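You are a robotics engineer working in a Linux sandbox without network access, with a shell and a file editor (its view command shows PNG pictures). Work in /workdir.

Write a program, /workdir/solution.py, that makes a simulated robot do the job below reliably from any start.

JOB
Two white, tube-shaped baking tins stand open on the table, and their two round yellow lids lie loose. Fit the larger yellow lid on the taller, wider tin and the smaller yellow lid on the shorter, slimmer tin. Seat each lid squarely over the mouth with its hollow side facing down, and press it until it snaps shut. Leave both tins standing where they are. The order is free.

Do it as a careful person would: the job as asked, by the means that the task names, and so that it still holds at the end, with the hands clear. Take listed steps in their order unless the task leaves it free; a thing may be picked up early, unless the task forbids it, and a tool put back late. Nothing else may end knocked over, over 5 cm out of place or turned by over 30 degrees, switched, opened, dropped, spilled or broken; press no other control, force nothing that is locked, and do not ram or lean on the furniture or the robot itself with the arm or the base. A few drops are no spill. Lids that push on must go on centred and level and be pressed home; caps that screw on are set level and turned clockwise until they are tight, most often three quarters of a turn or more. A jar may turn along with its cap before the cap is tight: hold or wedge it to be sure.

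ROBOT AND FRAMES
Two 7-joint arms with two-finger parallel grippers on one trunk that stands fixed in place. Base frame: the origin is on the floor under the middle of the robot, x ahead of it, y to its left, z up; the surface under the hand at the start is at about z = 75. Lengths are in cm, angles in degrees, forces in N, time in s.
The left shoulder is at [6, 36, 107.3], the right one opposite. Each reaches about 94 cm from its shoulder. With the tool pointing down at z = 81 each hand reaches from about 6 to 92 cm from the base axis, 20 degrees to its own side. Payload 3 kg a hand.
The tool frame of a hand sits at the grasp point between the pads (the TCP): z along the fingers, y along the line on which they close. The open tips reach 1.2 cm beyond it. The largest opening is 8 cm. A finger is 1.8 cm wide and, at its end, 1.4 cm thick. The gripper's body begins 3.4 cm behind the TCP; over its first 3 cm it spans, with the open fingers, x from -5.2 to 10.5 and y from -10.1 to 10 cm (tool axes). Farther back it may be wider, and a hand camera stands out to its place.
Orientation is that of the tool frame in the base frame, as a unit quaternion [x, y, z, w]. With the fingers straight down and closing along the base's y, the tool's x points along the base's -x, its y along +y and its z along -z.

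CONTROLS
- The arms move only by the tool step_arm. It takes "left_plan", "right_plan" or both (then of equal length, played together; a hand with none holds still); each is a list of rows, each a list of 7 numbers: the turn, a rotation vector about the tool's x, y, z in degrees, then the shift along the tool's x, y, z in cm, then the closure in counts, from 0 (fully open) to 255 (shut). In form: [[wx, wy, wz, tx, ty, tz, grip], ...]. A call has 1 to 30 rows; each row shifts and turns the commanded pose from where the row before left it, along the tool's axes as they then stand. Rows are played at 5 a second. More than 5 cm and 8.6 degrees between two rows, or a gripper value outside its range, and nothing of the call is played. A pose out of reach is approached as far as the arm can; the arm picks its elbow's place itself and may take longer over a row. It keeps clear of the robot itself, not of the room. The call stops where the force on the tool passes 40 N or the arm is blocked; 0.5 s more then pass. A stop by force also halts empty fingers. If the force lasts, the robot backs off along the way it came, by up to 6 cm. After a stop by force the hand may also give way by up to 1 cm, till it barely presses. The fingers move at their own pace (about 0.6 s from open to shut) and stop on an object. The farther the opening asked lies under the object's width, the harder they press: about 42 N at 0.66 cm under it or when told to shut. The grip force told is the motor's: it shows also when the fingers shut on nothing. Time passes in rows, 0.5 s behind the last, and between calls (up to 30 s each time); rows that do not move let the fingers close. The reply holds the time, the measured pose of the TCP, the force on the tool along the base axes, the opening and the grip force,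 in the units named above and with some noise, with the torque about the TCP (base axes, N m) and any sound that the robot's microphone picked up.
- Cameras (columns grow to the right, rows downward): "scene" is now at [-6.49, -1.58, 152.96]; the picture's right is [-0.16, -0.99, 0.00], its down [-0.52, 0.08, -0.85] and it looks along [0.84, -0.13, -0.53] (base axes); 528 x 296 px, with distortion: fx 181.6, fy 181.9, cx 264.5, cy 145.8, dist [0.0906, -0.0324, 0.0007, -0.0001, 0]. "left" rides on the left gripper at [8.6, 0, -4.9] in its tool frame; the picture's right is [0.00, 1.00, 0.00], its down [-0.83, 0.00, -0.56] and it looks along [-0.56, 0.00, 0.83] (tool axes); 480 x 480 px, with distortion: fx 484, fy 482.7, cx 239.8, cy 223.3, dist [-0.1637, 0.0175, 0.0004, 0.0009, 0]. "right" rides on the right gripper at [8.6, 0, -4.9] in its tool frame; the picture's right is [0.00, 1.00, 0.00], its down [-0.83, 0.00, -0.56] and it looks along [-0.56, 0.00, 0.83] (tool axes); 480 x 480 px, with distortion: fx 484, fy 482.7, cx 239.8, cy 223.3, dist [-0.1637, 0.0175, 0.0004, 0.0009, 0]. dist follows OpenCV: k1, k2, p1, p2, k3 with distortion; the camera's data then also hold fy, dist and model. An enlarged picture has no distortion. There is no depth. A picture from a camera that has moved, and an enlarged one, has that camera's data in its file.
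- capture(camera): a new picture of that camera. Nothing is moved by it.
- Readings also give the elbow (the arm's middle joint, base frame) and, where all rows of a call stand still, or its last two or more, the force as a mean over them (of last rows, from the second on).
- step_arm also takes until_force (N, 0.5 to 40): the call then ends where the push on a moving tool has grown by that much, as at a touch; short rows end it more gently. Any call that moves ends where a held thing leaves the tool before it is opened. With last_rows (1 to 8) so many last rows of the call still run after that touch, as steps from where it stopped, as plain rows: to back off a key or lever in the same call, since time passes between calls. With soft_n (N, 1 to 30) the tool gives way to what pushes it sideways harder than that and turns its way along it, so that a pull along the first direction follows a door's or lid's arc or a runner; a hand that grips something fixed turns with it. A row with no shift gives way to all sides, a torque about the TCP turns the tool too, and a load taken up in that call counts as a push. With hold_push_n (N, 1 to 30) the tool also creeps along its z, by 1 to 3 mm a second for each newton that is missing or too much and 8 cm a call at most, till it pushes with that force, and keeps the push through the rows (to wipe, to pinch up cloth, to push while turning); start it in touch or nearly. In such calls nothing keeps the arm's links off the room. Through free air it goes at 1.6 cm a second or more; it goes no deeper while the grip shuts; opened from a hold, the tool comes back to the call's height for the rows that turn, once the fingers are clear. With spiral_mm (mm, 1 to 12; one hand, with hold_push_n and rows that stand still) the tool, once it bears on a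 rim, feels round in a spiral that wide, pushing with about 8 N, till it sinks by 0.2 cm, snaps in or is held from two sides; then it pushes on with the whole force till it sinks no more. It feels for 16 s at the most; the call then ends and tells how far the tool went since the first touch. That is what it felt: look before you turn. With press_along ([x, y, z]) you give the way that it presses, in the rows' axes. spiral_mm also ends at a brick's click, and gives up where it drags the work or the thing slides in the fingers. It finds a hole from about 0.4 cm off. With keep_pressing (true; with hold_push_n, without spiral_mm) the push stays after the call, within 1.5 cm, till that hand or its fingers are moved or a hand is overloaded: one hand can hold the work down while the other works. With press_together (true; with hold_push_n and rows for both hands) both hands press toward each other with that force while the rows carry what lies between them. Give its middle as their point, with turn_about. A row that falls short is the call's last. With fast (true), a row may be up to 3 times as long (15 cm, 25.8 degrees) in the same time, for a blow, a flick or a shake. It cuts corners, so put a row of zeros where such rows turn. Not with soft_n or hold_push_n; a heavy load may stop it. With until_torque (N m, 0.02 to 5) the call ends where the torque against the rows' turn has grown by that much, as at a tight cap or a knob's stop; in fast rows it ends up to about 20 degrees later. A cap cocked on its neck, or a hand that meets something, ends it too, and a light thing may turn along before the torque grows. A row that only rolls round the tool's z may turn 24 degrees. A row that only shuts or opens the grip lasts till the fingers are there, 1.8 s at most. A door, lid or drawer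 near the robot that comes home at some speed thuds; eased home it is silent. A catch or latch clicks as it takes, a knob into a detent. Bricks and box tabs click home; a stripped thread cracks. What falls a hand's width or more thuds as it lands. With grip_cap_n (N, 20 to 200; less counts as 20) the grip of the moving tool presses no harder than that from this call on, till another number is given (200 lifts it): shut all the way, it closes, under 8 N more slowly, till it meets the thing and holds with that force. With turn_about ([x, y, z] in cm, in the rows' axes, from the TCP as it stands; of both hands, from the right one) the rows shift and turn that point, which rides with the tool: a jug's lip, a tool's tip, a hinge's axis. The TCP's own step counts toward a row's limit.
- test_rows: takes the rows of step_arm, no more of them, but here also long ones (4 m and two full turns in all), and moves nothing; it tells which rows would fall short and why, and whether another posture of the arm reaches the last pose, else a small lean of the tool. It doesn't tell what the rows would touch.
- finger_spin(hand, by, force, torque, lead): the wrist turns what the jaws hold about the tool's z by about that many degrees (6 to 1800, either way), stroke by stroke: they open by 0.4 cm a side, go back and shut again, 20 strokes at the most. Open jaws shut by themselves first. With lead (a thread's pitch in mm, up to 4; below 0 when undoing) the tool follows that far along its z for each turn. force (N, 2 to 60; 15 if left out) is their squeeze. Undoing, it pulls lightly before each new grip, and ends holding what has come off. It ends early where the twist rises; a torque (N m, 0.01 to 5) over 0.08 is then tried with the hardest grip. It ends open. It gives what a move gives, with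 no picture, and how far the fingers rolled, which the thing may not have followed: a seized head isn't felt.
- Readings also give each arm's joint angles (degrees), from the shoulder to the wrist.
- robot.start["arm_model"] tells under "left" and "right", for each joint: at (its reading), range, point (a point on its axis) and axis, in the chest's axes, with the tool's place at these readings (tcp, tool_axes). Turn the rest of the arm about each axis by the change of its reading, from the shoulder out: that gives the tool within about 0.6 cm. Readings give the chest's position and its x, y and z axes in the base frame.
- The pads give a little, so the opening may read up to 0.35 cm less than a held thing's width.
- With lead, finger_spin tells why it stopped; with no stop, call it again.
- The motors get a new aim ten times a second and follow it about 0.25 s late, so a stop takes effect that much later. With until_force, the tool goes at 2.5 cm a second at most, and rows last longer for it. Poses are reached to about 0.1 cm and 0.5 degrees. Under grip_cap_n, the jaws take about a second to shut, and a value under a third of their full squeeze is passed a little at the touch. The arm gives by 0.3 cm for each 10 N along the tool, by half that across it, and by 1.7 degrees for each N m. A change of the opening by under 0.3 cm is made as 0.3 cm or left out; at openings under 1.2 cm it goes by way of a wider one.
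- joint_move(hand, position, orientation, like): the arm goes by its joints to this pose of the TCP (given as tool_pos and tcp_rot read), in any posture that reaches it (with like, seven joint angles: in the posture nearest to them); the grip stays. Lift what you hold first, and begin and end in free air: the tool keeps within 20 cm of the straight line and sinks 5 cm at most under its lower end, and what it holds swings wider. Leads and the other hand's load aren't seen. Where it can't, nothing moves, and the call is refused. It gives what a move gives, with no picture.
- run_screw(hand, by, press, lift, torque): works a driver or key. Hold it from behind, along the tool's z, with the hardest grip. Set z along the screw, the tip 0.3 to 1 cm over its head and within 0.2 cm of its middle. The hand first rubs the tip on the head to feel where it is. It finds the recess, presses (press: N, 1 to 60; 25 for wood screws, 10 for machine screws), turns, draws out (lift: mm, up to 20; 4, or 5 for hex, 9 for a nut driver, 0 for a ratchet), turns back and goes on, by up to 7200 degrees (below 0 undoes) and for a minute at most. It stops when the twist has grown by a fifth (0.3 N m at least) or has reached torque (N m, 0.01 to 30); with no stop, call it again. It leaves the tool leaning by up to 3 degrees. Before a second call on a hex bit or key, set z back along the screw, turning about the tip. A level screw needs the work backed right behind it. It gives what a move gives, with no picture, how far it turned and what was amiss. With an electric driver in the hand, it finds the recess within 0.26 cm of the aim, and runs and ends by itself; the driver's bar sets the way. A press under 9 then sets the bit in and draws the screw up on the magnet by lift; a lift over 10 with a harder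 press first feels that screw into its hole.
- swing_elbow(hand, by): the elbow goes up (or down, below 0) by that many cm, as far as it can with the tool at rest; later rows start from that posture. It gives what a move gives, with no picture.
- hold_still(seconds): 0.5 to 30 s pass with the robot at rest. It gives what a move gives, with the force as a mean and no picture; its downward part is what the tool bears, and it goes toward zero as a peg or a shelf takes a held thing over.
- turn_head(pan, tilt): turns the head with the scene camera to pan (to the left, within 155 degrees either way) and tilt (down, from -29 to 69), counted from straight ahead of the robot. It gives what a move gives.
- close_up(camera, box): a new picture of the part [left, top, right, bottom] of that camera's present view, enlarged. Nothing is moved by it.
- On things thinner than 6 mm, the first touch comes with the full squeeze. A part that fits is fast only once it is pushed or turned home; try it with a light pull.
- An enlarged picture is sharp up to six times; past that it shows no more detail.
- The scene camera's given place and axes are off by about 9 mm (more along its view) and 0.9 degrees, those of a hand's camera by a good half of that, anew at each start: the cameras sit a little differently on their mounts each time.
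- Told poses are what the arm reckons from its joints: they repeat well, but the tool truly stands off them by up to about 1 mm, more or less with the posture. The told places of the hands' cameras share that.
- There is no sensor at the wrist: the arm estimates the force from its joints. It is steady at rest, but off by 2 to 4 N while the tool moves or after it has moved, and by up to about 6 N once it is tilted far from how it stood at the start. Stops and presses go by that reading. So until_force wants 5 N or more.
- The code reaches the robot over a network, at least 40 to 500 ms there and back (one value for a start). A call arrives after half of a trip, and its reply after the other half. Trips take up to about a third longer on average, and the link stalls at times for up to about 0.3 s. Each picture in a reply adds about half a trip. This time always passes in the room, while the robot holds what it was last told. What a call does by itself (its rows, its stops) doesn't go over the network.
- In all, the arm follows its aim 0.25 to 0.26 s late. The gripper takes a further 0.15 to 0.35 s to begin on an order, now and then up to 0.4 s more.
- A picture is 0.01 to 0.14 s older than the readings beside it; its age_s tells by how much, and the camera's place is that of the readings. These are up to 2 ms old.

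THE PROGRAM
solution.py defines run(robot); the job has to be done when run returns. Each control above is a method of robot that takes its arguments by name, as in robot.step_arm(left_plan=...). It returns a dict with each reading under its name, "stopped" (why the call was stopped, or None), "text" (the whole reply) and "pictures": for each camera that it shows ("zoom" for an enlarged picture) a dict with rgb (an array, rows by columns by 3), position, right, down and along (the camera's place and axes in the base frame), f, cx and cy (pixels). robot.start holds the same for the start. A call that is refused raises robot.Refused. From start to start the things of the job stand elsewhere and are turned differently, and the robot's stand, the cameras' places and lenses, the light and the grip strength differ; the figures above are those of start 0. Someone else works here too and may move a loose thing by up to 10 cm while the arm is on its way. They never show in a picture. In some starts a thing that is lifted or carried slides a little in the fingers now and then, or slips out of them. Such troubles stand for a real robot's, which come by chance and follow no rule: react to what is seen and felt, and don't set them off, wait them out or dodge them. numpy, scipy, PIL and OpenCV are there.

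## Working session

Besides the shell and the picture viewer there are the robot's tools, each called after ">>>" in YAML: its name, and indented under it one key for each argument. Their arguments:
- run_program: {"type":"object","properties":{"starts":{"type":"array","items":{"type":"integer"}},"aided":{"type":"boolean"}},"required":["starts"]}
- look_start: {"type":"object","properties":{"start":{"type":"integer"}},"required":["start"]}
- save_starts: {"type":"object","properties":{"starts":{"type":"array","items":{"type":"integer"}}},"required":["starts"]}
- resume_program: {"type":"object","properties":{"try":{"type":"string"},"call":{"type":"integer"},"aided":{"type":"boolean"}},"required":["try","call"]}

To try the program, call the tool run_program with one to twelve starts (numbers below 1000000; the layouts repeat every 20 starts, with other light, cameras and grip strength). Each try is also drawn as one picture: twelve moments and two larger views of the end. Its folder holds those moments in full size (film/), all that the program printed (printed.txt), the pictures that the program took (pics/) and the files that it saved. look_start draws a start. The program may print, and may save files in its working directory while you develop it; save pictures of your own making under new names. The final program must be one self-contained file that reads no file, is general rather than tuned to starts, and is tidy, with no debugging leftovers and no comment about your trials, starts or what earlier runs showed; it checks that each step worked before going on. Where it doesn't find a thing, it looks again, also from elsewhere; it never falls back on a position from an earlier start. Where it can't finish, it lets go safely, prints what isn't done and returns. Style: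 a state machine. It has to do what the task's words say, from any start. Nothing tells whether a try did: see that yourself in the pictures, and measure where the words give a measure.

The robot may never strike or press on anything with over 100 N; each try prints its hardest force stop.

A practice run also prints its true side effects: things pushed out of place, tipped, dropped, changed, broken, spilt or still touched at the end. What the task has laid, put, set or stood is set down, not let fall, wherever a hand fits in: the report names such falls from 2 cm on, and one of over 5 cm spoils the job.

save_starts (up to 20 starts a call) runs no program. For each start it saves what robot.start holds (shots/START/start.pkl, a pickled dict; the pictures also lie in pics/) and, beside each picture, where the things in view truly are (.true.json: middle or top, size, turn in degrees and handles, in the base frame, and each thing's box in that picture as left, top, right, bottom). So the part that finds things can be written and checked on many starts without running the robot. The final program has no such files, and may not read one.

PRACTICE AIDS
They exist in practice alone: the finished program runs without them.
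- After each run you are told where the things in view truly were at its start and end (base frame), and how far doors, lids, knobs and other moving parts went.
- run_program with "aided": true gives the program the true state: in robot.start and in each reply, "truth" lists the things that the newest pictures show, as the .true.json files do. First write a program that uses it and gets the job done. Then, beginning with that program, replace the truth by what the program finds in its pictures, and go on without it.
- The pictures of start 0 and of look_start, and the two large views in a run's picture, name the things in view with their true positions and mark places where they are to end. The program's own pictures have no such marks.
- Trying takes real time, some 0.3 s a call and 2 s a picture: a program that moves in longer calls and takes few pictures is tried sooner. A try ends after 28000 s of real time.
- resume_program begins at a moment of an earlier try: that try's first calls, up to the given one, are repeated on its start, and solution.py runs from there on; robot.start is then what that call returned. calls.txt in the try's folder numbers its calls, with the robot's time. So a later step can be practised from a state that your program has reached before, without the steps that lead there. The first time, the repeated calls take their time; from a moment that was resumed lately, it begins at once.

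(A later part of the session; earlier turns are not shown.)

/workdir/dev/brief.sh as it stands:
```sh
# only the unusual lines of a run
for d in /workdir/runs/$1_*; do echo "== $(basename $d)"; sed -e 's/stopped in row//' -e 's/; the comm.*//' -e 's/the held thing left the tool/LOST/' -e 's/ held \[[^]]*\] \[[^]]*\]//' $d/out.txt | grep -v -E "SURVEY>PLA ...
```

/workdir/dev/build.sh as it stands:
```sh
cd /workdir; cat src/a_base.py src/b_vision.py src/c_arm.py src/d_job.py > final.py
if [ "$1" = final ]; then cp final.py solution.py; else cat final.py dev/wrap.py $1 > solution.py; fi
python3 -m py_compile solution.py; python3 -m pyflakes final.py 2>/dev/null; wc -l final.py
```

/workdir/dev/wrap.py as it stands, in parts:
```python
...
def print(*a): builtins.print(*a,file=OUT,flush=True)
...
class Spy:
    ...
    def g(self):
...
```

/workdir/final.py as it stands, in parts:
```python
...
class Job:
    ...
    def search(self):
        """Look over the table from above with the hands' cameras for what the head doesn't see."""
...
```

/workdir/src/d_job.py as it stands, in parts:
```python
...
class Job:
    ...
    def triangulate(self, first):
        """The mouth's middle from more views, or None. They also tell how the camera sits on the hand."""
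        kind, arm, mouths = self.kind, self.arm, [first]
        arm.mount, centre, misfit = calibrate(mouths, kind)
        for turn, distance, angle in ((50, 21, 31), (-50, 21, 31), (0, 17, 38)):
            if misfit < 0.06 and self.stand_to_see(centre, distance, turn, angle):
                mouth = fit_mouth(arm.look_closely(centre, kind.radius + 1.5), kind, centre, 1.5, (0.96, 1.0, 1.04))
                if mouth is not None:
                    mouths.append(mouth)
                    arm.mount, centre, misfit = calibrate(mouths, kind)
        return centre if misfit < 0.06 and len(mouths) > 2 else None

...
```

```bash
cd /workdir && sed -i 's/misfit < 0.06/misfit < 0.09/g' src/d_job.py && bash dev/build.sh && for s in 303 300 305; do echo == $s; sed -e 's/; the comm.*//' runs/068_start$s/out.txt | cut -c1-170; done
```

```text
1359 final.py
== 303
0/2 Tr SURVEY>PLAN tin [80.   -5.25] lid [65.65 16.45 75.7 ] 0
5/9 Tr MEASURE_TIN>PLAN tin [80.26 -5.68]
16/10 Tr MEASURE_LID>GRASP lid [64.87 15.88 76.17] 0
18/15 Tr GRASP>RECOVER lid [65.73 16.76 75.98] 0 held [-1.79  0.01  1.78] [-0.3  0. ] w7.46 g0.4 y34 t0 touch
38/15 Tr RECOVER>SURVEY
41/17 Tr SURVEY>PLAN tin [80.26 -5.68] lid [67.2  17.1  75.71] 0
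45/18 Tr MEASURE_LID>GRASP lid [66.15 16.96 76.14] 0
47/18 Tr GRASP>DRAG lid [66.15 16.96 76.14] 0
47/18 Tl DRAG>SURVEY from [66.15 16.96] to [65.4  15.66] y-18 t0
54/20 Tr SURVEY>SEARCH tin [80.26 -5.68]
58/23 Tl SEARCH>PLAN tin [80.26 -5.68] lid [64.36  9.49 75.31] 0
66/24 Tr MEASURE_LID>GRASP lid [63.24 10.26 76.14] 0
68/28 Tr GRASP>CARRY lid [64.02 10.95 75.98] 0 held [-1.54 -0.01  1.77] [-0.3 -0.1] w7.78 g18.0 y46 t0 touch
86/29 Tr CARRY>SEAT tin [80.26 -5.68] held [-1.95 -0.02  1.88] [0.7 0.1] w7.64 g19.3 y22 t7
89/29 Tr SEAT>RELEASE
91/30 Tr RELEASE>INSPECT
94/32 Tr INSPECT>PRESS lid [80.28 -5.68 87.22] 0
97/32 Tr PRESS>INSPECT snap touch
102/34 Tr INSPECT>CHOOSE lid [80.34 -5.66 87.08] 0
105/36 tr SURVEY>PLAN tin [ 72.25 -41.25] lid [ 63.99 -11.41  75.09] 0
109/43 tr MEASURE_TIN>PLAN tin [ 72.91 -43.1 ]
120/44 tr MEASURE_LID>GRASP lid [ 62.91 -12.05  76.11] 0
122/45 tr GRASP>CARRY lid [ 62.96 -11.97  75.96] 0 held [-0.03 -0.    0.52] [ 0.3 -0.3] w6.78 g32.5 y23 t0 touch
134/46 tr CARRY>SEAT tin [ 72.9  -43.08] held [0.01 0.02 0.59] [ 1.2 -0.6] w6.71 g30.6 y-6 t7
137/46 tr SEAT>RELEASE
139/47 tr RELEASE>INSPECT
142/49 tr INSPECT>PRESS lid [ 72.95 -43.06  84.6 ] 0
145/49 tr PRESS>INSPECT snap touch
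150/51 tr INSPECT>CHOOSE lid [ 72.99 -43.12  84.48] 0
153/51 tr FINISH>DONE
The large lid is pressed home.
The small lid is pressed home.
time 270.4
== 300
0/2 Tr SURVEY>PLAN tin [76.  -6.5] lid [63.8  14.6  75.61] 0
5/9 Tl MEASURE_TIN>PLAN tin [78.7  -5.61]
16/10 Tl MEASURE_LID>GRASP lid [64.86 15.99 76.07] 0
18/15 Tl GRASP>CARRY lid [65.72 15.63 75.96] 0 held [-1.52 -0.05  1.77] [-0.1  0.1] w7.83 g17.5 y-19 t0 touch
38/16 Tl CARRY>SEAT tin [78.66 -5.59] held [-1.53 -0.03  1.87] [0.9 0.3] w7.8 g18.1 y-30 t8
41/16 Tl SEAT>RELEASE
43/17 Tl RELEASE>INSPECT
46/23 Tl INSPECT>NUDGE lid [78.54 -5.42 88.16] 11
55/23 Tl NUDGE>INSPECT
60/25 Tl INSPECT>NUDGE lid [78.66 -5.65 88.05] 8
63/25 Tl NUDGE>INSPECT
68/27 Tl INSPECT>PRESS lid [78.94 -5.69 87.7 ] 1
71/27 Tl PRESS>INSPECT touch
76/29 Tl INSPECT>PRESS lid [78.89 -5.69 87.59] 1
79/29 Tl PRESS>INSPECT snap touch
84/31 Tl INSPECT>CHOOSE lid [78.78 -5.7  87.03] 0
87/33 tr SURVEY>PLAN tin [ 66.  -22.5] lid [ 61.77 -12.78  75.35] 0
91/40 tr MEASURE_TIN>PLAN tin [ 68.37 -22.21]
102/41 tr MEASURE_LID>GRASP lid [ 62.82 -12.08  76.15] 0
104/42 tr GRASP>CARRY lid [ 62.9  -11.99  75.92] 0 held [-0.01  0.03  0.49] [ 0.1 -0.1] w6.72 g36.4 y-17 t0 touch
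116/43 tr CARRY>SEAT tin [ 68.33 -22.23] held [-0.07 -0.03  0.54] [0.8 0.1] w6.72 g36.4 y12 t7
119/43 tr SEAT>RELEASE
121/44 tr RELEASE>INSPECT
124/46 tr INSPECT>PRESS lid [ 68.33 -22.25  84.59] 0
127/46 tr PRESS>INSPECT snap touch
132/48 tr INSPECT>CHOOSE lid [ 68.36 -22.24  84.5 ] 0
135/48 tr FINISH>DONE
The large lid is pressed home.
The small lid is pressed home.
time 213.4
== 305
0/2 Tr SURVEY>PLAN tin [88.  11.5] lid [64.3  26.08 76.2 ] 0
5/9 Tl MEASURE_TIN>PLAN tin [88.03 11.01]
16/10 Tl MEASURE_LID>GRASP lid [64.95 25.93 76.13] 0
18/14 Tl GRASP>CARRY lid [66.17 25.45 75.98] 0 held [-1.57 -0.07  1.79] [-0.2 -0.1] w7.77 g20.4 y-2 t0 touch
36/15 Tl CARRY>SEAT tin [88.05 10.98] held [-1.65 -0.08  1.84] [ 0.8 -0.7] w7.77 g20.2 y-17 t13
39/15 Tl SEAT>RELEASE
41/16 Tl RELEASE>INSPECT
44/18 Tl INSPECT>PRESS lid [88.07 11.05 87.25] 0
47/18 Tl PRESS>INSPECT snap touch
52/20 Tl INSPECT>CHOOSE lid [88.09 11.03 87.11] 0
55/22 tr SURVEY>PLAN tin [ 63.75 -23.25] lid [63.3  -2.21 75.44] 0
59/29 tr MEASURE_TIN>PLAN tin [ 63.49 -22.91]
70/30 tr MEASURE_LID>GRASP lid [63.04 -2.04 76.04] 0
72/31 tr GRASP>CARRY lid [63.04 -2.02 76.  ] 0 held [-0.    0.04  0.51] [-0.   0.1] w6.71 g33.9 y31 t0 touch
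84/32 tr CARRY>SEAT tin [ 63.49 -22.93] held [-0.02 -0.04  0.6 ] [ 1.3 -0.4] w6.71 g34.1 y13 t7
87/32 tr SEAT>RELEASE touch
89/33 tr RELEASE>INSPECT
92/35 tr INSPECT>NUDGE lid [ 63.27 -23.08  85.48] 13
95/35 tr NUDGE>INSPECT
100/37 tr INSPECT>NUDGE lid [ 63.91 -22.9   85.38] 8
103/37 tr NUDGE>INSPECT
108/39 tr INSPECT>FLATTEN lid [ 63.35 -22.78  85.36] 9
111/39 tr FLATTEN>INSPECT
116/41 tr INSPECT>PRESS lid [ 63.5  -22.79  84.61] 0
119/41 tr PRESS>INSPECT snap touch
124/43 tr INSPECT>CHOOSE lid [ 63.49 -22.75  84.5 ] 0
127/43 tr FINISH>DONE
The large lid is pressed home.
The small lid is pressed home.
time 187.3
```

>>> run_program:
  starts: [310,311,312,313,314,315,316,317,318,319]

```text
start 310: the program ran to its end; ended at 178 s after 136 calls; force stops 0; side effects: none; picture: runs/069_start310/film.png
truly, at the start (base frame, cm): cocoa tin middle [67.8, 10.8, 81.3], turned -122.0 degrees; empty baking powder tin middle [79.1, -11.5, 80.0], turned 28.0 degrees; lid middle [68.0, -2.0, 75.9], turned -90.0 degrees; lid middle [70.0, 26.0, 75.9], turned -90.0 degrees
truly, at the end (base frame, cm): cocoa tin middle [67.9, 10.7, 81.3], turned -122.0 degrees; empty baking powder tin middle [79.1, -11.5, 80.0], turned 28.0 degrees
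truly, parts that move: kitchen scale tare button slides from 0 (shut) to 2 (open) mm: -0 at the start, -0 to -0 on the way, -0 at the end

start 311: the program ran to its end; ended at 311 s after 202 calls; force stops 0; side effects: none; picture: runs/069_start311/film.png
truly, at the start (base frame, cm): cocoa tin middle [61.4, 12.6, 81.3], turned -161.0 degrees; empty baking powder tin middle [59.5, -15.7, 80.0], turned -162.0 degrees; lid middle [65.0, 26.0, 75.9], turned -90.0 degrees; lid middle [87.0, 37.0, 85.3], turned -80.0 degrees; choc spread jar middle [87.0, 37.0, 80.5], turned -80.0 degrees; lid middle [63.0, -2.0, 75.9], turned -90.0 degrees; teaspoon middle [85.0, 25.0, 75.7], turned -15.0 degrees
truly, at the end (base frame, cm): cocoa tin middle [61.5, 12.5, 81.3], turned -159.0 degrees; empty baking powder tin middle [59.5, -15.7, 80.0], turned -161.0 degrees
truly, parts that move: kitchen scale tare button slides from 0 (shut) to 2 (open) mm: -0 at the start, -0 to -0 on the way, -0 at the end

start 312: the program ran to its end; ended at 145 s after 104 calls; force stops 0; side effects: none; picture: runs/069_start312/film.png
truly, at the start (base frame, cm): cocoa tin middle [75.7, 9.0, 81.3], turned 169.0 degrees; empty baking powder tin middle [55.4, -25.2, 80.0], turned 113.0 degrees; lid middle [65.0, 26.0, 75.9], turned -90.0 degrees; lid middle [87.0, 37.0, 85.3], turned -80.0 degrees; lid middle [63.0, -2.0, 75.9], turned -90.0 degrees; choc spread jar middle [87.0, 37.0, 80.5], turned -80.0 degrees; teaspoon middle [85.0, 25.0, 75.7], turned -15.0 degrees
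truly, at the end (base frame, cm): cocoa tin middle [75.8, 9.0, 81.3], turned 169.0 degrees; empty baking powder tin middle [55.4, -25.2, 80.0], turned 114.0 degrees; lid middle [55.4, -25.2, 84.5], turned -108.0 degrees

start 313: the program ran to its end; ended at 340 s after 238 calls; force stops 0; side effects: none; picture: runs/069_start313/film.png
truly, at the start (base frame, cm): cocoa tin middle [69.2, 31.1, 81.3], turned -6.0 degrees; empty baking powder tin middle [67.2, -40.8, 80.0], turned -98.0 degrees; lid middle [65.0, 21.0, 75.9], turned -90.0 degrees; lid middle [87.0, 32.0, 85.3], turned -80.0 degrees; choc spread jar middle [87.0, 32.0, 80.5], turned -80.0 degrees; teaspoon middle [85.0, 20.0, 75.7], turned -15.0 degrees; lid middle [63.0, -7.0, 75.9], turned -90.0 degrees
truly, at the end (base frame, cm): cocoa tin middle [69.3, 31.0, 81.3], turned -5.0 degrees; empty baking powder tin middle [67.2, -40.8, 80.0], turned -98.0 degrees; lid middle [67.2, -40.8, 84.5], turned -126.0 degrees; lid middle [69.3, 31.0, 87.0], turned 175.0 degrees
truly, parts that move: kitchen scale tare button slides from 0 (shut) to 2 (open) mm: -0 at the start, -0 to -0 on the way, -0 at the end; dial turns from 0 (shut) to 355 (open) degrees: 0 at the start, 0 to 0 on the way, 0 at the end

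start 314: the program ran to its end; ended at 220 s after 136 calls; force stops 0; side effects: none; picture: runs/069_start314/film.png
truly, at the start (base frame, cm): cocoa tin middle [76.1, 9.0, 81.3], turned -34.0 degrees; empty baking powder tin middle [77.0, -1.2, 80.0], turned 177.0 degrees; lid middle [63.0, -7.0, 75.9], turned -90.0 degrees; lid middle [65.0, 21.0, 75.9], turned -90.0 degrees; lid middle [87.0, 32.0, 85.3], turned -80.0 degrees; choc spread jar middle [87.0, 32.0, 80.5], turned -80.0 degrees
truly, at the end (base frame, cm): cocoa tin middle [76.2, 8.9, 81.3], turned -35.0 degrees; empty baking powder tin middle [77.0, -1.3, 80.0], turned 176.0 degrees
truly, parts that move: kitchen scale tare button slides from 0 (shut) to 2 (open) mm: -0 at the start, -0 to -0 on the way, -0 at the end

start 315: the program ran to its end; ended at 137 s after 106 calls; force stops 0; side effects: none; picture: runs/069_start315/film.png
truly, at the start (base frame, cm): cocoa tin middle [56.2, 4.9, 81.3], turned 57.0 degrees; empty baking powder tin middle [52.9, -22.6, 80.0], turned 83.0 degrees; lid middle [60.0, 21.0, 75.9], turned -90.0 degrees; lid middle [58.0, -7.0, 75.9], turned -90.0 degrees; lid middle [82.0, 32.0, 85.3], turned -80.0 degrees; teaspoon middle [80.0, 20.0, 75.7], turned -15.0 degrees; choc spread jar middle [82.0, 32.0, 80.5], turned -80.0 degrees
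truly, at the end (base frame, cm): cocoa tin middle [56.3, 4.8, 81.3], turned 58.0 degrees; empty baking powder tin middle [52.9, -22.6, 80.0], turned 82.0 degrees; lid middle [52.9, -22.6, 84.5], turned -143.0 degrees

start 316: the program ran to its end; ended at 144 s after 106 calls; force stops 0; side effects: none; picture: runs/069_start316/film.png
truly, at the start (base frame, cm): cocoa tin middle [78.8, 8.8, 81.3], turned -32.0 degrees; empty baking powder tin middle [73.7, -30.7, 80.0], turned 39.0 degrees; lid middle [70.0, 21.0, 75.9], turned -90.0 degrees; lid middle [68.0, -7.0, 75.9], turned -90.0 degrees; lid middle [92.0, 32.0, 85.3], turned -80.0 degrees
truly, at the end (base frame, cm): cocoa tin middle [78.9, 8.8, 81.3], turned -31.0 degrees; empty baking powder tin middle [73.7, -30.7, 80.0], turned 40.0 degrees; lid middle [73.7, -30.7, 84.5], turned -110.0 degrees

start 317: the program ran to its end; ended at 163 s after 104 calls; force stops 0; side effects: none; picture: runs/069_start317/film.png
truly, at the start (base frame, cm): cocoa tin middle [55.8, 7.6, 81.3], turned -99.0 degrees; empty baking powder tin middle [71.3, -20.2, 80.0], turned 146.0 degrees; lid middle [65.0, 26.0, 75.9], turned -90.0 degrees; lid middle [63.0, -2.0, 75.9], turned -90.0 degrees; lid middle [87.0, 37.0, 85.3], turned -80.0 degrees; teaspoon middle [85.0, 25.0, 75.7], turned -15.0 degrees; choc spread jar middle [87.0, 37.0, 80.5], turned -80.0 degrees
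truly, at the end (base frame, cm): cocoa tin middle [56.0, 7.5, 81.3], turned -96.0 degrees; empty baking powder tin middle [71.3, -20.2, 80.0], turned 146.0 degrees

start 318: the program ran to its end; ended at 151 s after 106 calls; force stops 0; side effects: none; picture: runs/069_start318/film.png
truly, at the start (base frame, cm): cocoa tin middle [55.4, 9.9, 81.3], turned 131.0 degrees; empty baking powder tin middle [68.9, -24.0, 80.0], turned -101.0 degrees; lid middle [60.0, 26.0, 75.9], turned -90.0 degrees; lid middle [58.0, -2.0, 75.9], turned -90.0 degrees; lid middle [82.0, 37.0, 85.3], turned -80.0 degrees; teaspoon middle [80.0, 25.0, 75.7], turned -15.0 degrees; choc spread jar middle [82.0, 37.0, 80.5], turned -80.0 degrees
truly, at the end (base frame, cm): cocoa tin middle [55.5, 9.9, 81.3], turned 130.0 degrees; empty baking powder tin middle [68.9, -24.0, 80.0], turned -101.0 degrees; lid middle [68.9, -24.0, 84.5], turned -158.0 degrees; lid middle [82.0, 37.0, 85.3], turned -80.0 degrees

start 319: the program ran to its end; ended at 203 s after 140 calls; force stops 0; side effects: none; picture: runs/069_start319/film.png
truly, at the start (base frame, cm): cocoa tin middle [84.4, -5.8, 81.3], turned -156.0 degrees; empty baking powder tin middle [67.1, -31.8, 80.0], turned -167.0 degrees; lid middle [82.0, 27.0, 85.3], turned -80.0 degrees; lid middle [60.0, 16.0, 75.9], turned -90.0 degrees; lid middle [58.0, -12.0, 75.9], turned -90.0 degrees; choc spread jar middle [82.0, 27.0, 80.5], turned -80.0 degrees; teaspoon middle [80.0, 15.0, 75.7], turned -15.0 degrees; salt drum lid middle [106.5, 15.5, 92.8], turned -65.0 degrees; kitchen scale tare button middle [85.8, 39.9, 76.9], slid to -0.0 (shut 0.0, open 0.2)
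truly, at the end (base frame, cm): cocoa tin middle [84.4, -5.8, 81.3], turned -156.0 degrees; empty baking powder tin middle [67.1, -31.8, 80.0], turned -167.0 degrees; lid middle [67.1, -31.8, 84.5], turned -110.0 degrees
truly, parts that move: kitchen scale tare button slides from 0 (shut) to 2 (open) mm: -0 at the start, -0 to -0 on the way, -0 at the end
```

```bash
cd /workdir && bash dev/brief.sh 069 150 "SURVEY>PLAN|MEASURE_LID>GRASP|INSPECT>PRESS" ; grep -c "is pressed home" runs/069_*/out.txt
```

```text
== 069_start310
CARRY:  4 (left hand): LOST
time 178.2
== 069_start311
CARRY:  12 (left hand): LOST
39/15 Tl RECOVER>PUT_DOWN
40/15 Tl PUT_DOWN>RELEASE touch
43/16 Tl RELEASE>SURVEY
CARRY:  12 (left hand): LOST
71/23 Tl RECOVER>PUT_DOWN
72/23 Tl PUT_DOWN>RELEASE touch
75/24 Tl RELEASE>SURVEY
CARRY:  5 (left hand): LOST
time 310.9
== 069_start312
time 144.8
== 069_start313
CARRY:  8 (left hand): LOST
48/18 Tl GRASP>DRAG lid [68.98 22.33 76.08] 0
48/18 Tl DRAG>SURVEY from [68.98 22.33] to [70.52 22.13] y68 t22
CARRY:  6 (left hand): LOST
CARRY:  8 (left hand): LOST
111/34 Tl RECOVER>PUT_DOWN
112/34 Tl PUT_DOWN>RELEASE touch
115/35 Tl RELEASE>SURVEY
CARRY:  5 (left hand): LOST
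time 339.6
== 069_start314
CARRY:  6 (left hand): LOST
time 220.3
== 069_start315
time 136.9
== 069_start316
time 143.8
== 069_start317
time 163.0
== 069_start318
time 151.3
== 069_start319
CARRY:  16 (right hand): LOST
39/15 Tr RECOVER>PUT_DOWN
40/15 Tr PUT_DOWN>RELEASE
43/16 Tr RELEASE>SURVEY
time 203.4
runs/069_start310/out.txt:2
runs/069_start311/out.txt:2
runs/069_start312/out.txt:2
runs/069_start313/out.txt:2
runs/069_start314/out.txt:2
runs/069_start315/out.txt:2
runs/069_start316/out.txt:2
runs/069_start317/out.txt:2
runs/069_start318/out.txt:2
runs/069_start319/out.txt:2
```

```bash
cd /workdir && cat > dev/z6.py <<'EOF'
import glob,re,sys,numpy as np
rows=[]
for d in sorted(sum((glob.glob(f'/workdir/runs/{p}_start*') for p in sys.argv[1:]),[])):
    try: L=open(d+'/out.txt').read().split('\n')
    except: continue
    k=0
    for i,l in enumerate(L):
        m=re.search(r' (.)(.) GRASP>CARRY.*held \[([^\]]*)\] \[([^\]]*)\] w([\d.]+) g([\d.]+) y(\S+)',l)
        if not m: continue
        nxt=L[i+1];lost='CARRY>None' in nxt or 'CARRY>RECOVER' in nxt
        q=re.search(r'held \[([^\]]*)\] \[([^\]]*)\] w([\d.]+) g([\d.]+) y(\S+) t(\S+)',nxt)
        row=re.search(r'row (\d+)',L[i+2]) if lost else None
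        rows.append((m[1],d[14:],lost,np.array(m[3].split(),float),float(m[5]),float(m[6]),row and int(row[1]),q and (q[1],q[2],q[3],q[4],m[7],q[5],q[6])))
for k in 'Tt':
    R=[r for r in rows if r[0]==k];print(k,len(R),sum(r[2] for r in R))
R=sorted([r for r in rows if r[0]=='T'],key=lambda r:r[3][0])
for r in R: print(r[1],'LOST' if r[2] else '    ',r[3],r[4],r[5],r[6] or '',*(r[7] or ()))
EOF
python3 dev/z6.py 054 055 056 061 066 068 069 | cut -c1-140
```

```text
T 103 38
t 58 7
061_start306 LOST [-1.74 -0.03  1.78] 7.74 18.3 8 -1.74 -0.03  1.78 -0.2  0.  7.53 0.1 -22 -22 3
069_start311      [-1.68 -0.03  1.79] 7.78 19.4  -1.87 -0.    1.85  0.5 -0.2 7.69 17.4 -131 -23 7
068_start226      [-1.67 -0.09  1.81] 7.75 17.6  -1.85 -0.06  1.98 -0.2  2.1 7.75 17.5 -23 -21 14
069_start313 LOST [-1.67  0.16  1.8 ] 7.75 18.2 8 -1.67  0.16  1.8  -0.2 -0.1 7.46 32.4 48 40 1
054_start204 LOST [-1.66 -0.07  1.81] 7.76 19.9 6 -1.66 -0.07  1.81 -0.2  0.2 7.5 0.0 -49 -50 0
054_start204 LOST [-1.64 -0.08  1.8 ] 7.74 20.9 6 -1.64 -0.08  1.8  -0.1  0.  7.24 0.0 -26 -26 0
069_start313 LOST [-1.64  0.09  1.78] 7.75 18.8 6 -1.64  0.09  1.78 -0.1 -0.1 7.46 0.0 67 67 -0
061_start265      [-1.63  0.11  1.78] 7.76 18.2  -1.81  0.05  1.86  0.4 -0.1 7.76 17.3 -10 -17 13
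068_start301      [-1.63 -0.08  1.79] 7.77 16.7  -1.71 -0.01  1.88 0.9 0.4 7.77 17.0 -74 -29 7
069_start310 LOST [-1.63  0.11  1.79] 7.81 17.8 4 -1.63  0.11  1.79 -0.1  0.  7.51 0.1 -16 -16 0
069_start311 LOST [-1.63  0.    1.8 ] 7.78 18.5 5 -1.63  0.    1.8  -0.2  0.  7.47 0.1 -110 -110 0
069_start313 LOST [-1.63  0.04  1.81] 7.76 18.7 5 -1.63  0.04  1.81 -0.1  0.1 7.51 0.0 95 95 -0
054_start204      [-1.62 -0.1   1.78] 7.78 19.6  -1.65 -0.04  1.88  0.6 -0.1 7.78 19.7 -68 -25 8
056_start226      [-1.62 -0.02  1.81] 7.8 17.8  -1.66 -0.09  1.99 -0.3  2.  7.8 17.5 -22 -21 14
061_start306 LOST [-1.61 -0.04  1.77] 7.79 19.4 13 -1.61 -0.04  1.77 -0.2  0.  7.48 36.8 -22 -21 10
066_start386      [-1.61 -0.07  1.79] 7.78 18.8  -1.69 -0.02  1.92 1.3 0.3 7.78 19.0 -23 -21 14
069_start311 LOST [-1.61 -0.02  1.81] 7.75 19.5 12 -1.61 -0.02  1.81 -0.5  0.  7.5 28.3 -64 -23 7
055_start213      [-1.6   0.06  1.77] 7.77 19.9  -1.62  0.01  1.85 0.6 0.1 7.75 19.5 46 -4 7
069_start315      [-1.6  -0.03  1.79] 7.78 17.9  -1.65 -0.01  1.73 0.3 0.3 7.78 18.8 -23 -32 7
069_start317      [-1.6  -0.04  1.8 ] 7.75 17.4  -1.72 -0.02  1.8  -0.2  1.  7.75 17.1 -2 -30 7
054_start209      [-1.59  0.09  1.81] 7.78 20.7  -1.7   0.11  1.85  1.4 -0.4 7.77 20.8 -14 -24 9
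069_start311 LOST [-1.59 -0.08  1.82] 7.75 18.3 12 -1.59 -0.08  1.82 -0.3  0.  7.5 28.3 -67 -23 7
069_start313      [-1.58  0.07  1.8 ] 7.78 18.6  -1.65  0.11  1.9  1.  0.3 7.78 19.5 95 -4 7
054_start200      [-1.57  0.05  1.81] 7.78 18.6  -2.23  0.01  1.98  0.3 -0.1 7.56 18.0 41 23 7
055_start210      [-1.57 -0.01  1.81] 7.79 20.4  -1.6   0.01  1.89 0.6 0.3 7.79 20.6 -16 -22 7
055_start214      [-1.57 -0.04  1.79] 7.81 19.4  -1.66 -0.07  1.81  1.1 -0.2 7.81 19.0 -24 -21 7
068_start301 LOST [-1.57 -0.02  1.8 ] 7.77 21.1 8 -1.57 -0.02  1.8  -0.5 -0.  7.38 0.1 -48 -43 2
068_start305      [-1.57 -0.07  1.79] 7.77 20.4  -1.65 -0.08  1.84  0.8 -0.7 7.77 20.2 -2 -17 13
068_start308      [-1.57  0.    1.81] 7.78 17.6  -1.86 -0.01  1.84 -0.1  0.3 7.68 18.4 -26 -33 7
068_start309      [-1.57 -0.06  1.8 ] 7.79 18.0  -1.71 -0.05  1.86  0.6 -0.  7.79 18.4 -22 -24 9
054_start203      [-1.56  0.04  1.82] 7.8 17.8  -1.64  0.    1.86 1.3 0.1 7.8 17.8 41 22 7
054_start206      [-1.56 -0.08  1.79] 7.8 19.9  -1.69 -0.13  2.04 -0.2  1.7 7.8 19.6 -22 -21 14
054_start209 LOST [-1.56  0.05  1.82] 7.76 16.8 6 -1.56  0.05  1.82 -0.4 -0.1 7.37 0.1 -14 -14 0
055_start211      [-1.56 -0.03  1.77] 7.75 18.0  -1.65  0.07  1.81  0.1 -0.  7.75 18.6 -67 -23 8
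055_start215      [-1.56 -0.02  1.8 ] 7.79 17.1  -1.6  -0.05  1.84 1.2 0.1 7.79 17.3 -23 -32 7
056_start206 LOST [-1.56  0.09  1.8 ] 7.76 19.9 7 -1.56  0.09  1.8  -0.5  0.  7.44 0.1 -7 -7 1
061_start266      [-1.56 -0.01  1.82] 7.78 19.1  -1.68 -0.03  1.97 -0.4  1.8 7.78 18.8 -22 -21 14
066_start406      [-1.56  0.07  1.81] 7.81 18.3  -1.63 -0.    1.85 -0.5  0.5 7.81 15.6 -7 -21 14
069_start314 LOST [-1.56  0.02  1.79] 7.8 17.1 6 -1.56  0.02  1.79 -0.1  0.  7.5 0.0 -22 -22 -0
055_start217 LOST [-1.55  0.01  1.79] 7.75 19.5 13 -1.55  0.01  1.79  0.1 -0.  7.5 39.2 -2 -30 7
056_start209      [-1.55  0.11  1.8 ] 7.8 17.2  -2.16  0.09  2.01  0.4 -0.4 7.59 19.4 -22 -24 9
056_start249      [-1.55  0.06  1.8 ] 7.78 18.3  -1.7   0.08  1.9  0.7 0.2 7.78 18.2 -22 -24 9
066_start346 LOST [-1.55  0.06  1.8 ] 7.78 20.3 5 -1.55  0.06  1.8   0.2 -0.  7.47 0.1 -22 -22 -0
068_start302 LOST [-1.55 -0.05  1.83] 7.78 18.2 6 -1.55 -0.05  1.83 -0.3  0.2 7.44 0.1 -86 -86 0
069_start313 LOST [-1.55  0.01  1.82] 7.79 19.0 8 -1.55  0.01  1.82 0. 0. 7.47 0.1 46 38 1
069_start318      [-1.55 -0.01  1.75] 7.79 19.4  -1.9   0.02  1.86  0.8 -0.2 7.69 15.2 -18 -28 7
054_start207      [-1.54  0.07  1.79] 7.81 17.8  -1.6   0.04  2.   0.2 0.3 7.81 18.1 -19 -31 7
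056_start225 LOST [-1.54 -0.03  1.78] 7.76 20.6 4 -1.54 -0.03  1.78 -0.1 -0.1 7.46 0.1 -2 -2 -0
066_start346      [-1.54  0.07  1.78] 7.75 17.0  -1.77 -0.    1.95 0.  2.4 7.75 20.4 -14 -21 14
066_start386 LOST [-1.54 -0.04  1.78] 7.78 18.5 5 -1.54 -0.04  1.78 -0.3  0.1 7.54 0.1 -23 -23 -0
066_start406 LOST [-1.54  0.07  1.8 ] 7.78 18.2 4 -1.54  0.07  1.8  -0.4 -0.  7.45 0.0 -22 -22 0
068_start303      [-1.54 -0.01  1.77] 7.78 18.0  -1.95 -0.02  1.88 0.7 0.1 7.64 19.3 46 22 7
068_start466      [-1.54  0.04  1.79] 7.83 18.6  -1.61 -0.01  1.83 0.8 0.2 7.83 18.6 -22 -21 14
069_start312      [-1.54  0.    1.79] 7.8 19.9  -1.64  0.01  1.86 0.4 0.6 7.8 19.3 -2 -21 7
055_start212      [-1.53  0.06  1.77] 7.8 21.2  -2.12  0.06  1.84 0.1 0.1 7.59 18.2 -17 -21 7
066_start346 LOST [-1.53  0.12  1.79] 7.81 19.9 7 -1.53  0.12  1.79 -0.2  0.1 7.53 0.0 -14 -15 1
068_start304      [-1.53  0.01  1.76] 7.8 17.6  -1.59  0.03  1.85  1.7 -0.3 7.8 17.4 0 -25 7
054_start202      [-1.52 -0.03  1.81] 7.8 20.3  -1.92 -0.06  1.86 0.1 0.1 7.64 19.7 -71 -21 7
055_start217 LOST [-1.52  0.03  1.8 ] 7.77 19.8 9 -1.52  0.03  1.8  -0.2  0.  7.47 0.0 -2 -10 2
055_start218      [-1.52  0.01  1.81] 7.8 17.8  -1.65 -0.04  1.89 0.9 0.2 7.8 18.0 -18 -28 7
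061_start226      [-1.52  0.01  1.8 ] 7.81 17.9  -1.67 -0.09  2.04 -0.4  1.8 7.81 17.2 -22 -21 14
061_start246      [-1.52 -0.09  1.8 ] 7.74 17.8  -2.12 -0.1   2.   -0.5  1.3 7.58 17.8 -22 -21 14
068_start300      [-1.52 -0.05  1.77] 7.83 17.5  -1.53 -0.03  1.87 0.9 0.3 7.8 18.1 -19 -30 8
069_start310      [-1.52 -0.05  1.82] 7.81 18.4  -1.63  0.07  1.91 0.3 0.4 7.81 17.2 -16 -22 7
056_start266      [-1.51  0.09  1.78] 7.74 18.7  -1.87 -0.04  1.94 -0.6  1.6 7.72 18.0 -22 -21 14
066_start366      [-1.51  0.11  1.78] 7.8 19.2  -1.6   0.06  1.87 0.7 0.1 7.8 18.7 -22 -21 14
054_start204 LOST [-1.5  -0.05  1.79] 7.8 20.9 15 -1.5  -0.05  1.79 0.1 0.  7.08 0.1 0 -19 5
054_start208      [-1.5  -0.06  1.8 ] 7.81 16.9  -1.65 -0.03  1.85  1.  -0.2 7.81 17.3 -26 -33 7
061_start286      [-1.5   0.03  1.8 ] 7.79 17.3  -1.76  0.    2.02 0.  1.7 7.79 17.4 -22 -21 14
061_start326      [-1.5   0.01  1.78] 7.8 18.1  -1.67 -0.04  1.85 0.6 0.2 7.8 18.1 -22 -21 14
066_start326      [-1.5   0.02  1.79] 7.8 22.4  -1.59 -0.06  1.81  0.7 -0.  7.8 21.8 -22 -21 14
066_start426      [-1.5  -0.01  1.8 ] 7.84 19.8  -1.72  0.    1.94  0.2 -0.2 7.76 19.2 -22 -21 14
054_start205      [-1.49  0.13  1.82] 7.8 18.3  -1.64 -0.    2.02 -0.4  1.9 7.8 18.6 -2 -17 13
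055_start219      [-1.49  0.04  1.79] 7.8 18.5  -2.09 -0.02  1.87 -0.5  0.  7.58 18.0 44 21 8
056_start225 LOST [-1.49 -0.04  1.8 ] 7.82 16.8 5 -1.49 -0.04  1.8  0. 0. 7.52 0.0 -2 -2 0
061_start306 LOST [-1.49 -0.1   1.78] 7.8 18.4 15 -1.49 -0.1   1.78 -0.2  0.  7.07 0.0 -14 -20 14
066_start286      [-1.49  0.01  1.79] 7.79 17.3  -1.69  0.02  1.99 0.2 1.8 7.79 17.9 -22 -21 14
066_start386 LOST [-1.49 -0.04  1.77] 7.82 19.4 4 -1.49 -0.04  1.77 -0.1  0.1 7.51 0.1 -22 -22 -0
055_start216      [-1.48  0.09  1.82] 7.81 17.8  -1.71 -0.    1.9   1.9 -0.2 7.74 17.7 -21 -21 7
066_start426 LOST [-1.48  0.09  1.81] 7.84 19.4 5 -1.48  0.09  1.81 -0.3  0.1 7.53 1.0 -22 -22 -0
054_start205 LOST [-1.47  0.12  1.81] 7.8 18.4 6 -1.47  0.12  1.81 -0.1  0.  7.51 0.0 -2 -2 -0
056_start206      [-1.47  0.04  1.82] 7.8 19.4  -2.28 -0.05  2.11 -1.5  1.4 7.56 18.4 -7 -21 14
061_start245      [-1.47 -0.03  1.78] 7.75 18.0  -1.72 -0.06  1.92  1.2 -0.2 7.75 16.7 -2 -17 13
066_start246      [-1.47 -0.01  1.8 ] 7.78 18.6  -1.6  -0.11  1.98 -0.   1.4 7.78 17.8 -22 -21 14
066_start386 LOST [-1.47  0.08  1.82] 7.82 19.6 5 -1.47  0.08  1.82 -0.3  0.1 7.25 0.1 -22 -22 0
056_start225 LOST [-1.46 -0.05  1.8 ] 7.76 16.5 5 -1.46 -0.05  1.8  -0.3 -0.1 7.48 0.0 -2 -2 0
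068_start307      [-1.46  0.05  1.83] 7.81 18.8  -1.57  0.01  1.95  1.3 -0.2 7.8 18.5 -26 -31 7
068_start446      [-1.46  0.01  1.8 ] 7.79 20.4  -1.59  0.02  1.91 0.7 0.1 7.79 20.2 -22 -21 14
069_start314      [-1.45  0.    1.8 ] 7.8 17.3  -1.54  0.06  1.8  0.9 0.4 7.8 17.0 -22 -21 7
069_start319      [-1.45  0.03  1.8 ] 7.82 17.9  -1.84 -0.01  1.91  0.4 -0.2 7.68 17.2 44 21 9
054_start201      [-1.44  0.03  1.79] 7.81 18.9  -1.58  0.09  1.83 0.5 0.  7.81 18.6 -63 -29 7
055_start217      [-1.44  0.08  1.8 ] 7.81 20.6  -1.56  0.04  1.85 0.4 0.5 7.81 19.8 -3 -30 7
055_start219 LOST [-1.43 -0.    1.83] 7.82 18.7 4 -1.43 -0.    1.83 -0.6 -0.  7.39 0.0 44 44 0
056_start225      [-1.42  0.02  1.77] 7.8 17.4  -1.53 -0.02  1.89  1.1 -0.4 7.8 16.7 -2 -17 13
056_start246      [-1.42 -0.04  1.77] 7.81 17.8  -1.76 -0.12  1.89 -0.2  1.3 7.74 17.6 -22 -21 14
069_start319 LOST [-1.42  0.    1.81] 7.78 17.6 16 -1.42  0.    1.81 -0.3  0.  7.51 29.5 44 24 8
061_start246 LOST [-1.41  0.    1.77] 7.81 18.3 8 -1.41  0.    1.77 0. 0. 7.52 0.0 -22 -22 2
056_start229      [-1.4  -0.04  1.8 ] 7.8 18.4  -1.56 -0.05  1.87 1.6 0.1 7.8 18.8 -22 -24 9
068_start302      [-1.4  -0.05  1.79] 7.82 18.6  -1.49  0.05  1.85 1.1 0.3 7.82 18.8 -87 -21 7
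069_start316      [-1.4   0.01  1.81] 7.83 18.5  -1.49 -0.01  1.84  1.7 -0.3 7.83 18.5 -21 -20 7
066_start246 LOST [-1.38  0.05  1.8 ] 7.84 21.0 4 -1.38  0.05  1.8  -0.5 -0.  7.26 0.0 -22 -22 -0
055_start219 LOST [-1.37 -0.03  1.8 ] 7.82 18.8 4 -1.37 -0.03  1.8  0. 0. 7.49 0.1 44 44 0
055_start210 LOST [-1.35  0.03  1.77] 7.83 18.9 11 -1.35  0.03  1.77 -0.2  0.  7.45 32.4 -1 -22 7
```

```bash
cd /workdir && bash dev/build.sh final && cmp final.py solution.py && awk 'length>120' solution.py | wc -l && grep -n -i -E "open\(|pickle|imwrite|truth|debug|start [0-9]|trial[^s]|todo" solution.py; grep -n "print(" solution.py
```

```text
1359 final.py
0
262:    (places, scores), scale = max(trials, key=lambda trial: trial[0][1].max())
703:                print(f"{state.name}: {trouble}")
707:            print(f"The {kind.name} lid", "is pressed home." if kind in self.closed else "is NOT fitted.")
1344:        print(f"Giving up on the {self.kind.name} lid.")
```

>>> run_program:
  starts: [500,501,502,503,504,505,506,507,508,509,510,511]

```text
start 500: the program ran to its end; ended at 167 s after 122 calls; force stops 0; side effects: none; picture: runs/070_start500/film.png
truly, at the start (base frame, cm): cocoa tin middle [78.7, -5.6, 81.3], turned 48.0 degrees; empty baking powder tin middle [68.4, -22.2, 80.0], turned -119.0 degrees; lid middle [87.0, 27.0, 85.3], turned -80.0 degrees; lid middle [63.0, -12.0, 75.9], turned -90.0 degrees; lid middle [65.0, 16.0, 75.9], turned -90.0 degrees; choc spread jar middle [87.0, 27.0, 80.5], turned -80.0 degrees; teaspoon middle [85.0, 15.0, 75.7], turned -15.0 degrees
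truly, at the end (base frame, cm): cocoa tin middle [78.5, -5.8, 81.3], turned 47.0 degrees; empty baking powder tin middle [68.4, -22.2, 80.0], turned -118.0 degrees; lid middle [68.4, -22.2, 84.5], turned -60.0 degrees
The large lid is pressed home.
The small lid is pressed home.

start 501: the program ran to its end; ended at 135 s after 106 calls; force stops 0; side effects: none; picture: runs/070_start501/film.png
truly, at the start (base frame, cm): cocoa tin middle [57.8, 6.9, 81.3], turned 173.0 degrees; empty baking powder tin middle [54.6, -26.5, 80.0], turned 155.0 degrees; lid middle [60.0, 21.0, 75.9], turned -90.0 degrees; lid middle [82.0, 32.0, 85.3], turned -80.0 degrees; choc spread jar middle [82.0, 32.0, 80.5], turned -80.0 degrees; teaspoon middle [80.0, 20.0, 75.7], turned -15.0 degrees; lid middle [58.0, -7.0, 75.9], turned -90.0 degrees; kitchen scale tare button middle [85.8, 44.9, 76.9], slid to -0.0 (shut 0.0, open 0.2)
truly, at the end (base frame, cm): cocoa tin middle [57.8, 6.8, 81.3], turned 174.0 degrees; empty baking powder tin middle [54.7, -26.5, 80.0], turned 154.0 degrees; lid middle [54.7, -26.5, 84.5], turned -117.0 degrees
truly, parts that move: kitchen scale tare button slides from 0 (shut) to 2 (open) mm: -0 at the start, -0 to -0 on the way, -0 at the end
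The large lid is pressed home.
The small lid is pressed home.

start 502: the program ran to its end; ended at 142 s after 104 calls; force stops 0; side effects: none; picture: runs/070_start502/film.png
truly, at the start (base frame, cm): cocoa tin middle [64.1, 14.0, 81.3], turned 89.0 degrees; empty baking powder tin middle [64.3, -24.7, 80.0], turned 15.0 degrees; lid middle [70.0, 26.0, 75.9], turned -90.0 degrees; lid middle [68.0, -2.0, 75.9], turned -90.0 degrees; lid middle [92.0, 37.0, 85.3], turned -80.0 degrees
truly, at the end (base frame, cm): cocoa tin middle [64.2, 13.9, 81.3], turned 91.0 degrees; empty baking powder tin middle [64.3, -24.7, 80.0], turned 15.0 degrees; lid middle [64.3, -24.7, 84.5], turned -108.0 degrees
The large lid is pressed home.
The small lid is pressed home.

start 503: the program ran to its end; ended at 224 s after 170 calls; force stops 0; side effects: none; picture: runs/070_start503/film.png
truly, at the start (base frame, cm): cocoa tin middle [80.3, -5.7, 81.3], turned -34.0 degrees; empty baking powder tin middle [72.9, -43.1, 80.0], turned 49.0 degrees; lid middle [65.0, 16.0, 75.9], turned -90.0 degrees; lid middle [63.0, -12.0, 75.9], turned -90.0 degrees
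truly, at the end (base frame, cm): cocoa tin middle [80.4, -5.7, 81.3], turned -33.0 degrees; empty baking powder tin middle [72.9, -43.1, 80.0], turned 49.0 degrees; lid middle [72.9, -43.1, 84.5], turned -99.0 degrees
truly, parts that move: kitchen scale tare button slides from 0 (shut) to 2 (open) mm: -0 at the start, -0 to -0 on the way, -0 at the end; dial turns from 0 (shut) to 355 (open) degrees: 0 at the start, 0 to 0 on the way, 0 at the end
The large lid is pressed home.
The small lid is pressed home.

start 504: the program ran to its end; ended at 149 s after 104 calls; force stops 0; side effects: none; picture: runs/070_start504/film.png
truly, at the start (base frame, cm): cocoa tin middle [66.8, 7.4, 81.3], turned 175.0 degrees; empty baking powder tin middle [48.5, -32.8, 80.0], turned -32.0 degrees; lid middle [67.0, 42.0, 85.3], turned -80.0 degrees; lid middle [45.0, 31.0, 75.9], turned -90.0 degrees; teaspoon middle [65.0, 30.0, 75.7], turned -15.0 degrees; checked tea towel middle [77.9, -15.7, 75.2], its own corners [[72.0, -34.5, 75.1], [71.9, -34.4, 75.3], [97.4, -18.5, 75.3], [97.5, -18.6, 75.1]], 51% lying open; lid middle [43.0, 3.0, 75.9], turned -90.0 degrees; choc spread jar middle [67.0, 42.0, 80.5], turned -80.0 degrees; mug middle [83.9, 16.3, 79.8], turned -20.0 degrees; wooden spoon middle [78.0, -42.5, 75.8], turned 2.0 degrees; steel mixing bowl middle [87.6, -8.5, 80.2], turned -90.0 degrees; tablespoon middle [91.0, -35.6, 75.4], turned -174.0 degrees; salt drum middle [91.5, 30.5, 84.0], turned -65.0 degrees
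truly, at the end (base frame, cm): cocoa tin middle [66.8, 7.3, 81.3], turned 176.0 degrees; empty baking powder tin middle [48.5, -32.8, 80.0], turned -32.0 degrees; lid middle [48.5, -32.8, 84.5], turned -133.0 degrees; lid middle [67.0, 42.0, 85.3], turned -80.0 degrees; choc spread jar middle [67.0, 42.0, 80.5], turned -80.0 degrees; dial middle [65.0, 79.5, 79.8], turned to 0.0 degrees (shut 0.0, open 355.0)
truly, parts that move: dial turns from 0 (shut) to 355 (open) degrees: 0 at the start, 0 to 0 on the way, 0 at the end; kitchen scale tare button slides from 0 (shut) to 2 (open) mm: -0 at the start, -0 to -0 on the way, -0 at the end
The large lid is pressed home.
The small lid is pressed home.

start 505: the program ran to its end; ended at 169 s after 104 calls; force stops 0; side effects: none; picture: runs/070_start505/film.png
truly, at the start (base frame, cm): cocoa tin middle [88.0, 11.2, 81.3], turned -149.0 degrees; empty baking powder tin middle [63.4, -22.9, 80.0], turned 39.0 degrees; lid middle [65.0, 26.0, 75.9], turned -90.0 degrees; lid middle [63.0, -2.0, 75.9], turned -90.0 degrees; lid middle [87.0, 37.0, 85.3], turned -80.0 degrees; teaspoon middle [85.0, 25.0, 75.7], turned -15.0 degrees; choc spread jar middle [87.0, 37.0, 80.5], turned -80.0 degrees
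truly, at the end (base frame, cm): cocoa tin middle [88.0, 11.2, 81.3], turned -149.0 degrees; empty baking powder tin middle [63.4, -22.9, 80.0], turned 39.0 degrees; lid middle [63.4, -22.9, 84.5], turned -108.0 degrees
The large lid is pressed home.
The small lid is pressed home.

start 506: the program ran to its end; ended at 178 s after 128 calls; force stops 0; side effects: none; picture: runs/070_start506/film.png
truly, at the start (base frame, cm): cocoa tin middle [86.7, 5.7, 81.3], turned 149.0 degrees; empty baking powder tin middle [66.6, -21.2, 80.0], turned 109.0 degrees; lid middle [65.0, 21.0, 75.9], turned -90.0 degrees; lid middle [63.0, -7.0, 75.9], turned -90.0 degrees; lid middle [87.0, 32.0, 85.3], turned -80.0 degrees; choc spread jar middle [87.0, 32.0, 80.5], turned -80.0 degrees; teaspoon middle [85.0, 20.0, 75.7], turned -15.0 degrees
truly, at the end (base frame, cm): cocoa tin middle [87.5, 5.6, 81.3], turned 150.0 degrees; empty baking powder tin middle [66.6, -21.2, 80.0], turned 108.0 degrees; lid middle [66.6, -21.2, 84.5], turned -102.0 degrees
The large lid is pressed home.
The small lid is pressed home.

start 507: the program ran to its end; ended at 226 s after 140 calls; force stops 0; side effects: none; picture: runs/070_start507/film.png
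truly, at the start (base frame, cm): cocoa tin middle [66.5, -0.5, 81.3], turned 99.0 degrees; empty baking powder tin middle [65.1, -35.7, 80.0], turned 103.0 degrees; lid middle [63.0, -12.0, 75.9], turned -90.0 degrees; lid middle [65.0, 16.0, 75.9], turned -90.0 degrees; lid middle [87.0, 27.0, 85.3], turned -80.0 degrees
truly, at the end (base frame, cm): cocoa tin middle [66.5, -0.6, 81.3], turned 100.0 degrees; empty baking powder tin middle [65.1, -35.7, 80.0], turned 103.0 degrees; lid middle [65.1, -35.7, 84.5], turned -133.0 degrees
truly, parts that move: kitchen scale tare button slides from 0 (shut) to 2 (open) mm: -0 at the start, -0 to -0 on the way, -0 at the end
CARRY: stopped in row 12 (left hand): the held thing left the tool; the commanded pose is now the measured one
The large lid is pressed home.
The small lid is pressed home.

start 508: the program ran to its end; ended at 185 s after 142 calls; force stops 0; side effects: none; picture: runs/070_start508/film.png
truly, at the start (base frame, cm): cocoa tin middle [63.9, -2.2, 81.3], turned 164.0 degrees; empty baking powder tin middle [61.9, -28.3, 80.0], turned -59.0 degrees; lid middle [65.0, 16.0, 75.9], turned -90.0 degrees; lid middle [87.0, 27.0, 85.3], turned -80.0 degrees; lid middle [63.0, -12.0, 75.9], turned -90.0 degrees; choc spread jar middle [87.0, 27.0, 80.5], turned -80.0 degrees; teaspoon middle [85.0, 15.0, 75.7], turned -15.0 degrees
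truly, at the end (base frame, cm): cocoa tin middle [63.9, -2.3, 81.3], turned 164.0 degrees; empty baking powder tin middle [62.1, -28.2, 80.0], turned -60.0 degrees; lid middle [62.1, -28.2, 84.5], turned -160.0 degrees
truly, parts that move: kitchen scale tare button slides from 0 (shut) to 2 (open) mm: -0 at the start, -0 to -0 on the way, -0 at the end
CARRY: stopped in row 5 (left hand): the held thing left the tool; the commanded pose is now the measured one
The large lid is pressed home.
The small lid is pressed home.

start 509: the program ran to its end; ended at 139 s after 106 calls; force stops 0; side effects: none; picture: runs/070_start509/film.png
truly, at the start (base frame, cm): cocoa tin middle [82.9, 1.6, 81.3], turned -25.0 degrees; empty baking powder tin middle [56.5, -30.5, 80.0], turned -105.0 degrees; lid middle [65.0, 21.0, 75.9], turned -90.0 degrees; lid middle [63.0, -7.0, 75.9], turned -90.0 degrees
truly, at the end (base frame, cm): cocoa tin middle [82.9, 1.6, 81.3], turned -25.0 degrees; empty baking powder tin middle [56.5, -30.5, 80.0], turned -105.0 degrees; lid middle [56.5, -30.5, 84.5], turned -110.0 degrees
The large lid is pressed home.
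The small lid is pressed home.

start 510: the program ran to its end; ended at 135 s after 104 calls; force stops 0; side effects: none; picture: runs/070_start510/film.png
truly, at the start (base frame, cm): cocoa tin middle [67.8, 10.8, 81.3], turned -122.0 degrees; empty baking powder tin middle [79.1, -11.5, 80.0], turned 28.0 degrees; lid middle [70.0, 26.0, 75.9], turned -90.0 degrees; lid middle [68.0, -2.0, 75.9], turned -90.0 degrees; lid middle [92.0, 37.0, 85.3], turned -80.0 degrees; choc spread jar middle [92.0, 37.0, 80.5], turned -80.0 degrees; teaspoon middle [90.0, 25.0, 75.7], turned -15.0 degrees
truly, at the end (base frame, cm): cocoa tin middle [67.9, 10.8, 81.3], turned -122.0 degrees; empty baking powder tin middle [79.1, -11.5, 80.0], turned 28.0 degrees
The large lid is pressed home.
The small lid is pressed home.

start 511: the program ran to its end; ended at 873 s after 532 calls; force stops 0; side effects: none; picture: runs/070_start511/film.png
truly, at the start (base frame, cm): cocoa tin middle [61.4, 12.6, 81.3], turned -161.0 degrees; empty baking powder tin middle [59.5, -15.7, 80.0], turned -162.0 degrees; lid middle [65.0, 26.0, 75.9], turned -90.0 degrees; lid middle [63.0, -2.0, 75.9], turned -90.0 degrees
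truly, at the end (base frame, cm): cocoa tin middle [61.5, 12.5, 81.3], turned -160.0 degrees; empty baking powder tin middle [59.6, -15.7, 80.0], turned -162.0 degrees
truly, parts that move: kitchen scale tare button slides from 0 (shut) to 2 (open) mm: -0 at the start, -0 to -0 on the way, -0 at the end
CARRY: stopped in row 4 (left hand): the held thing left the tool; the commanded pose is now the measured one
CARRY: stopped in row 4 (left hand): the held thing left the tool; the commanded pose is now the measured one
CARRY: stopped in row 4 (left hand): the held thing left the tool; the commanded pose is now the measured one
SEAT: stopped in row 3 (left hand): the held thing left the tool; the commanded pose is now the measured one
The large lid is pressed home.
The small lid is pressed home.
```

```bash
cd /workdir && ls runs/070_start511 runs/070_start511/film; ls runs/070_start511/pics | wc -l; head -5 runs/070_start511/calls.txt | cut -c1-200; cmp final.py solution.py && echo same
```

```text
runs/070_start511:
calls.txt
film
film.png
pics
printed.txt
solution.py

runs/070_start511/film:
00_0s.png
01_47s.png
02_78s.png
03_125s.png
04_177s.png
05_282s.png
06_397s.png
07_536s.png
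08_605s.png
09_699s.png
10_744s.png
11_873s.png
284
1 3.0 s step_arm
2 5.2 s step_arm
3 6.5 s turn_head
4 6.6 s capture
5 6.8 s close_up
same
```

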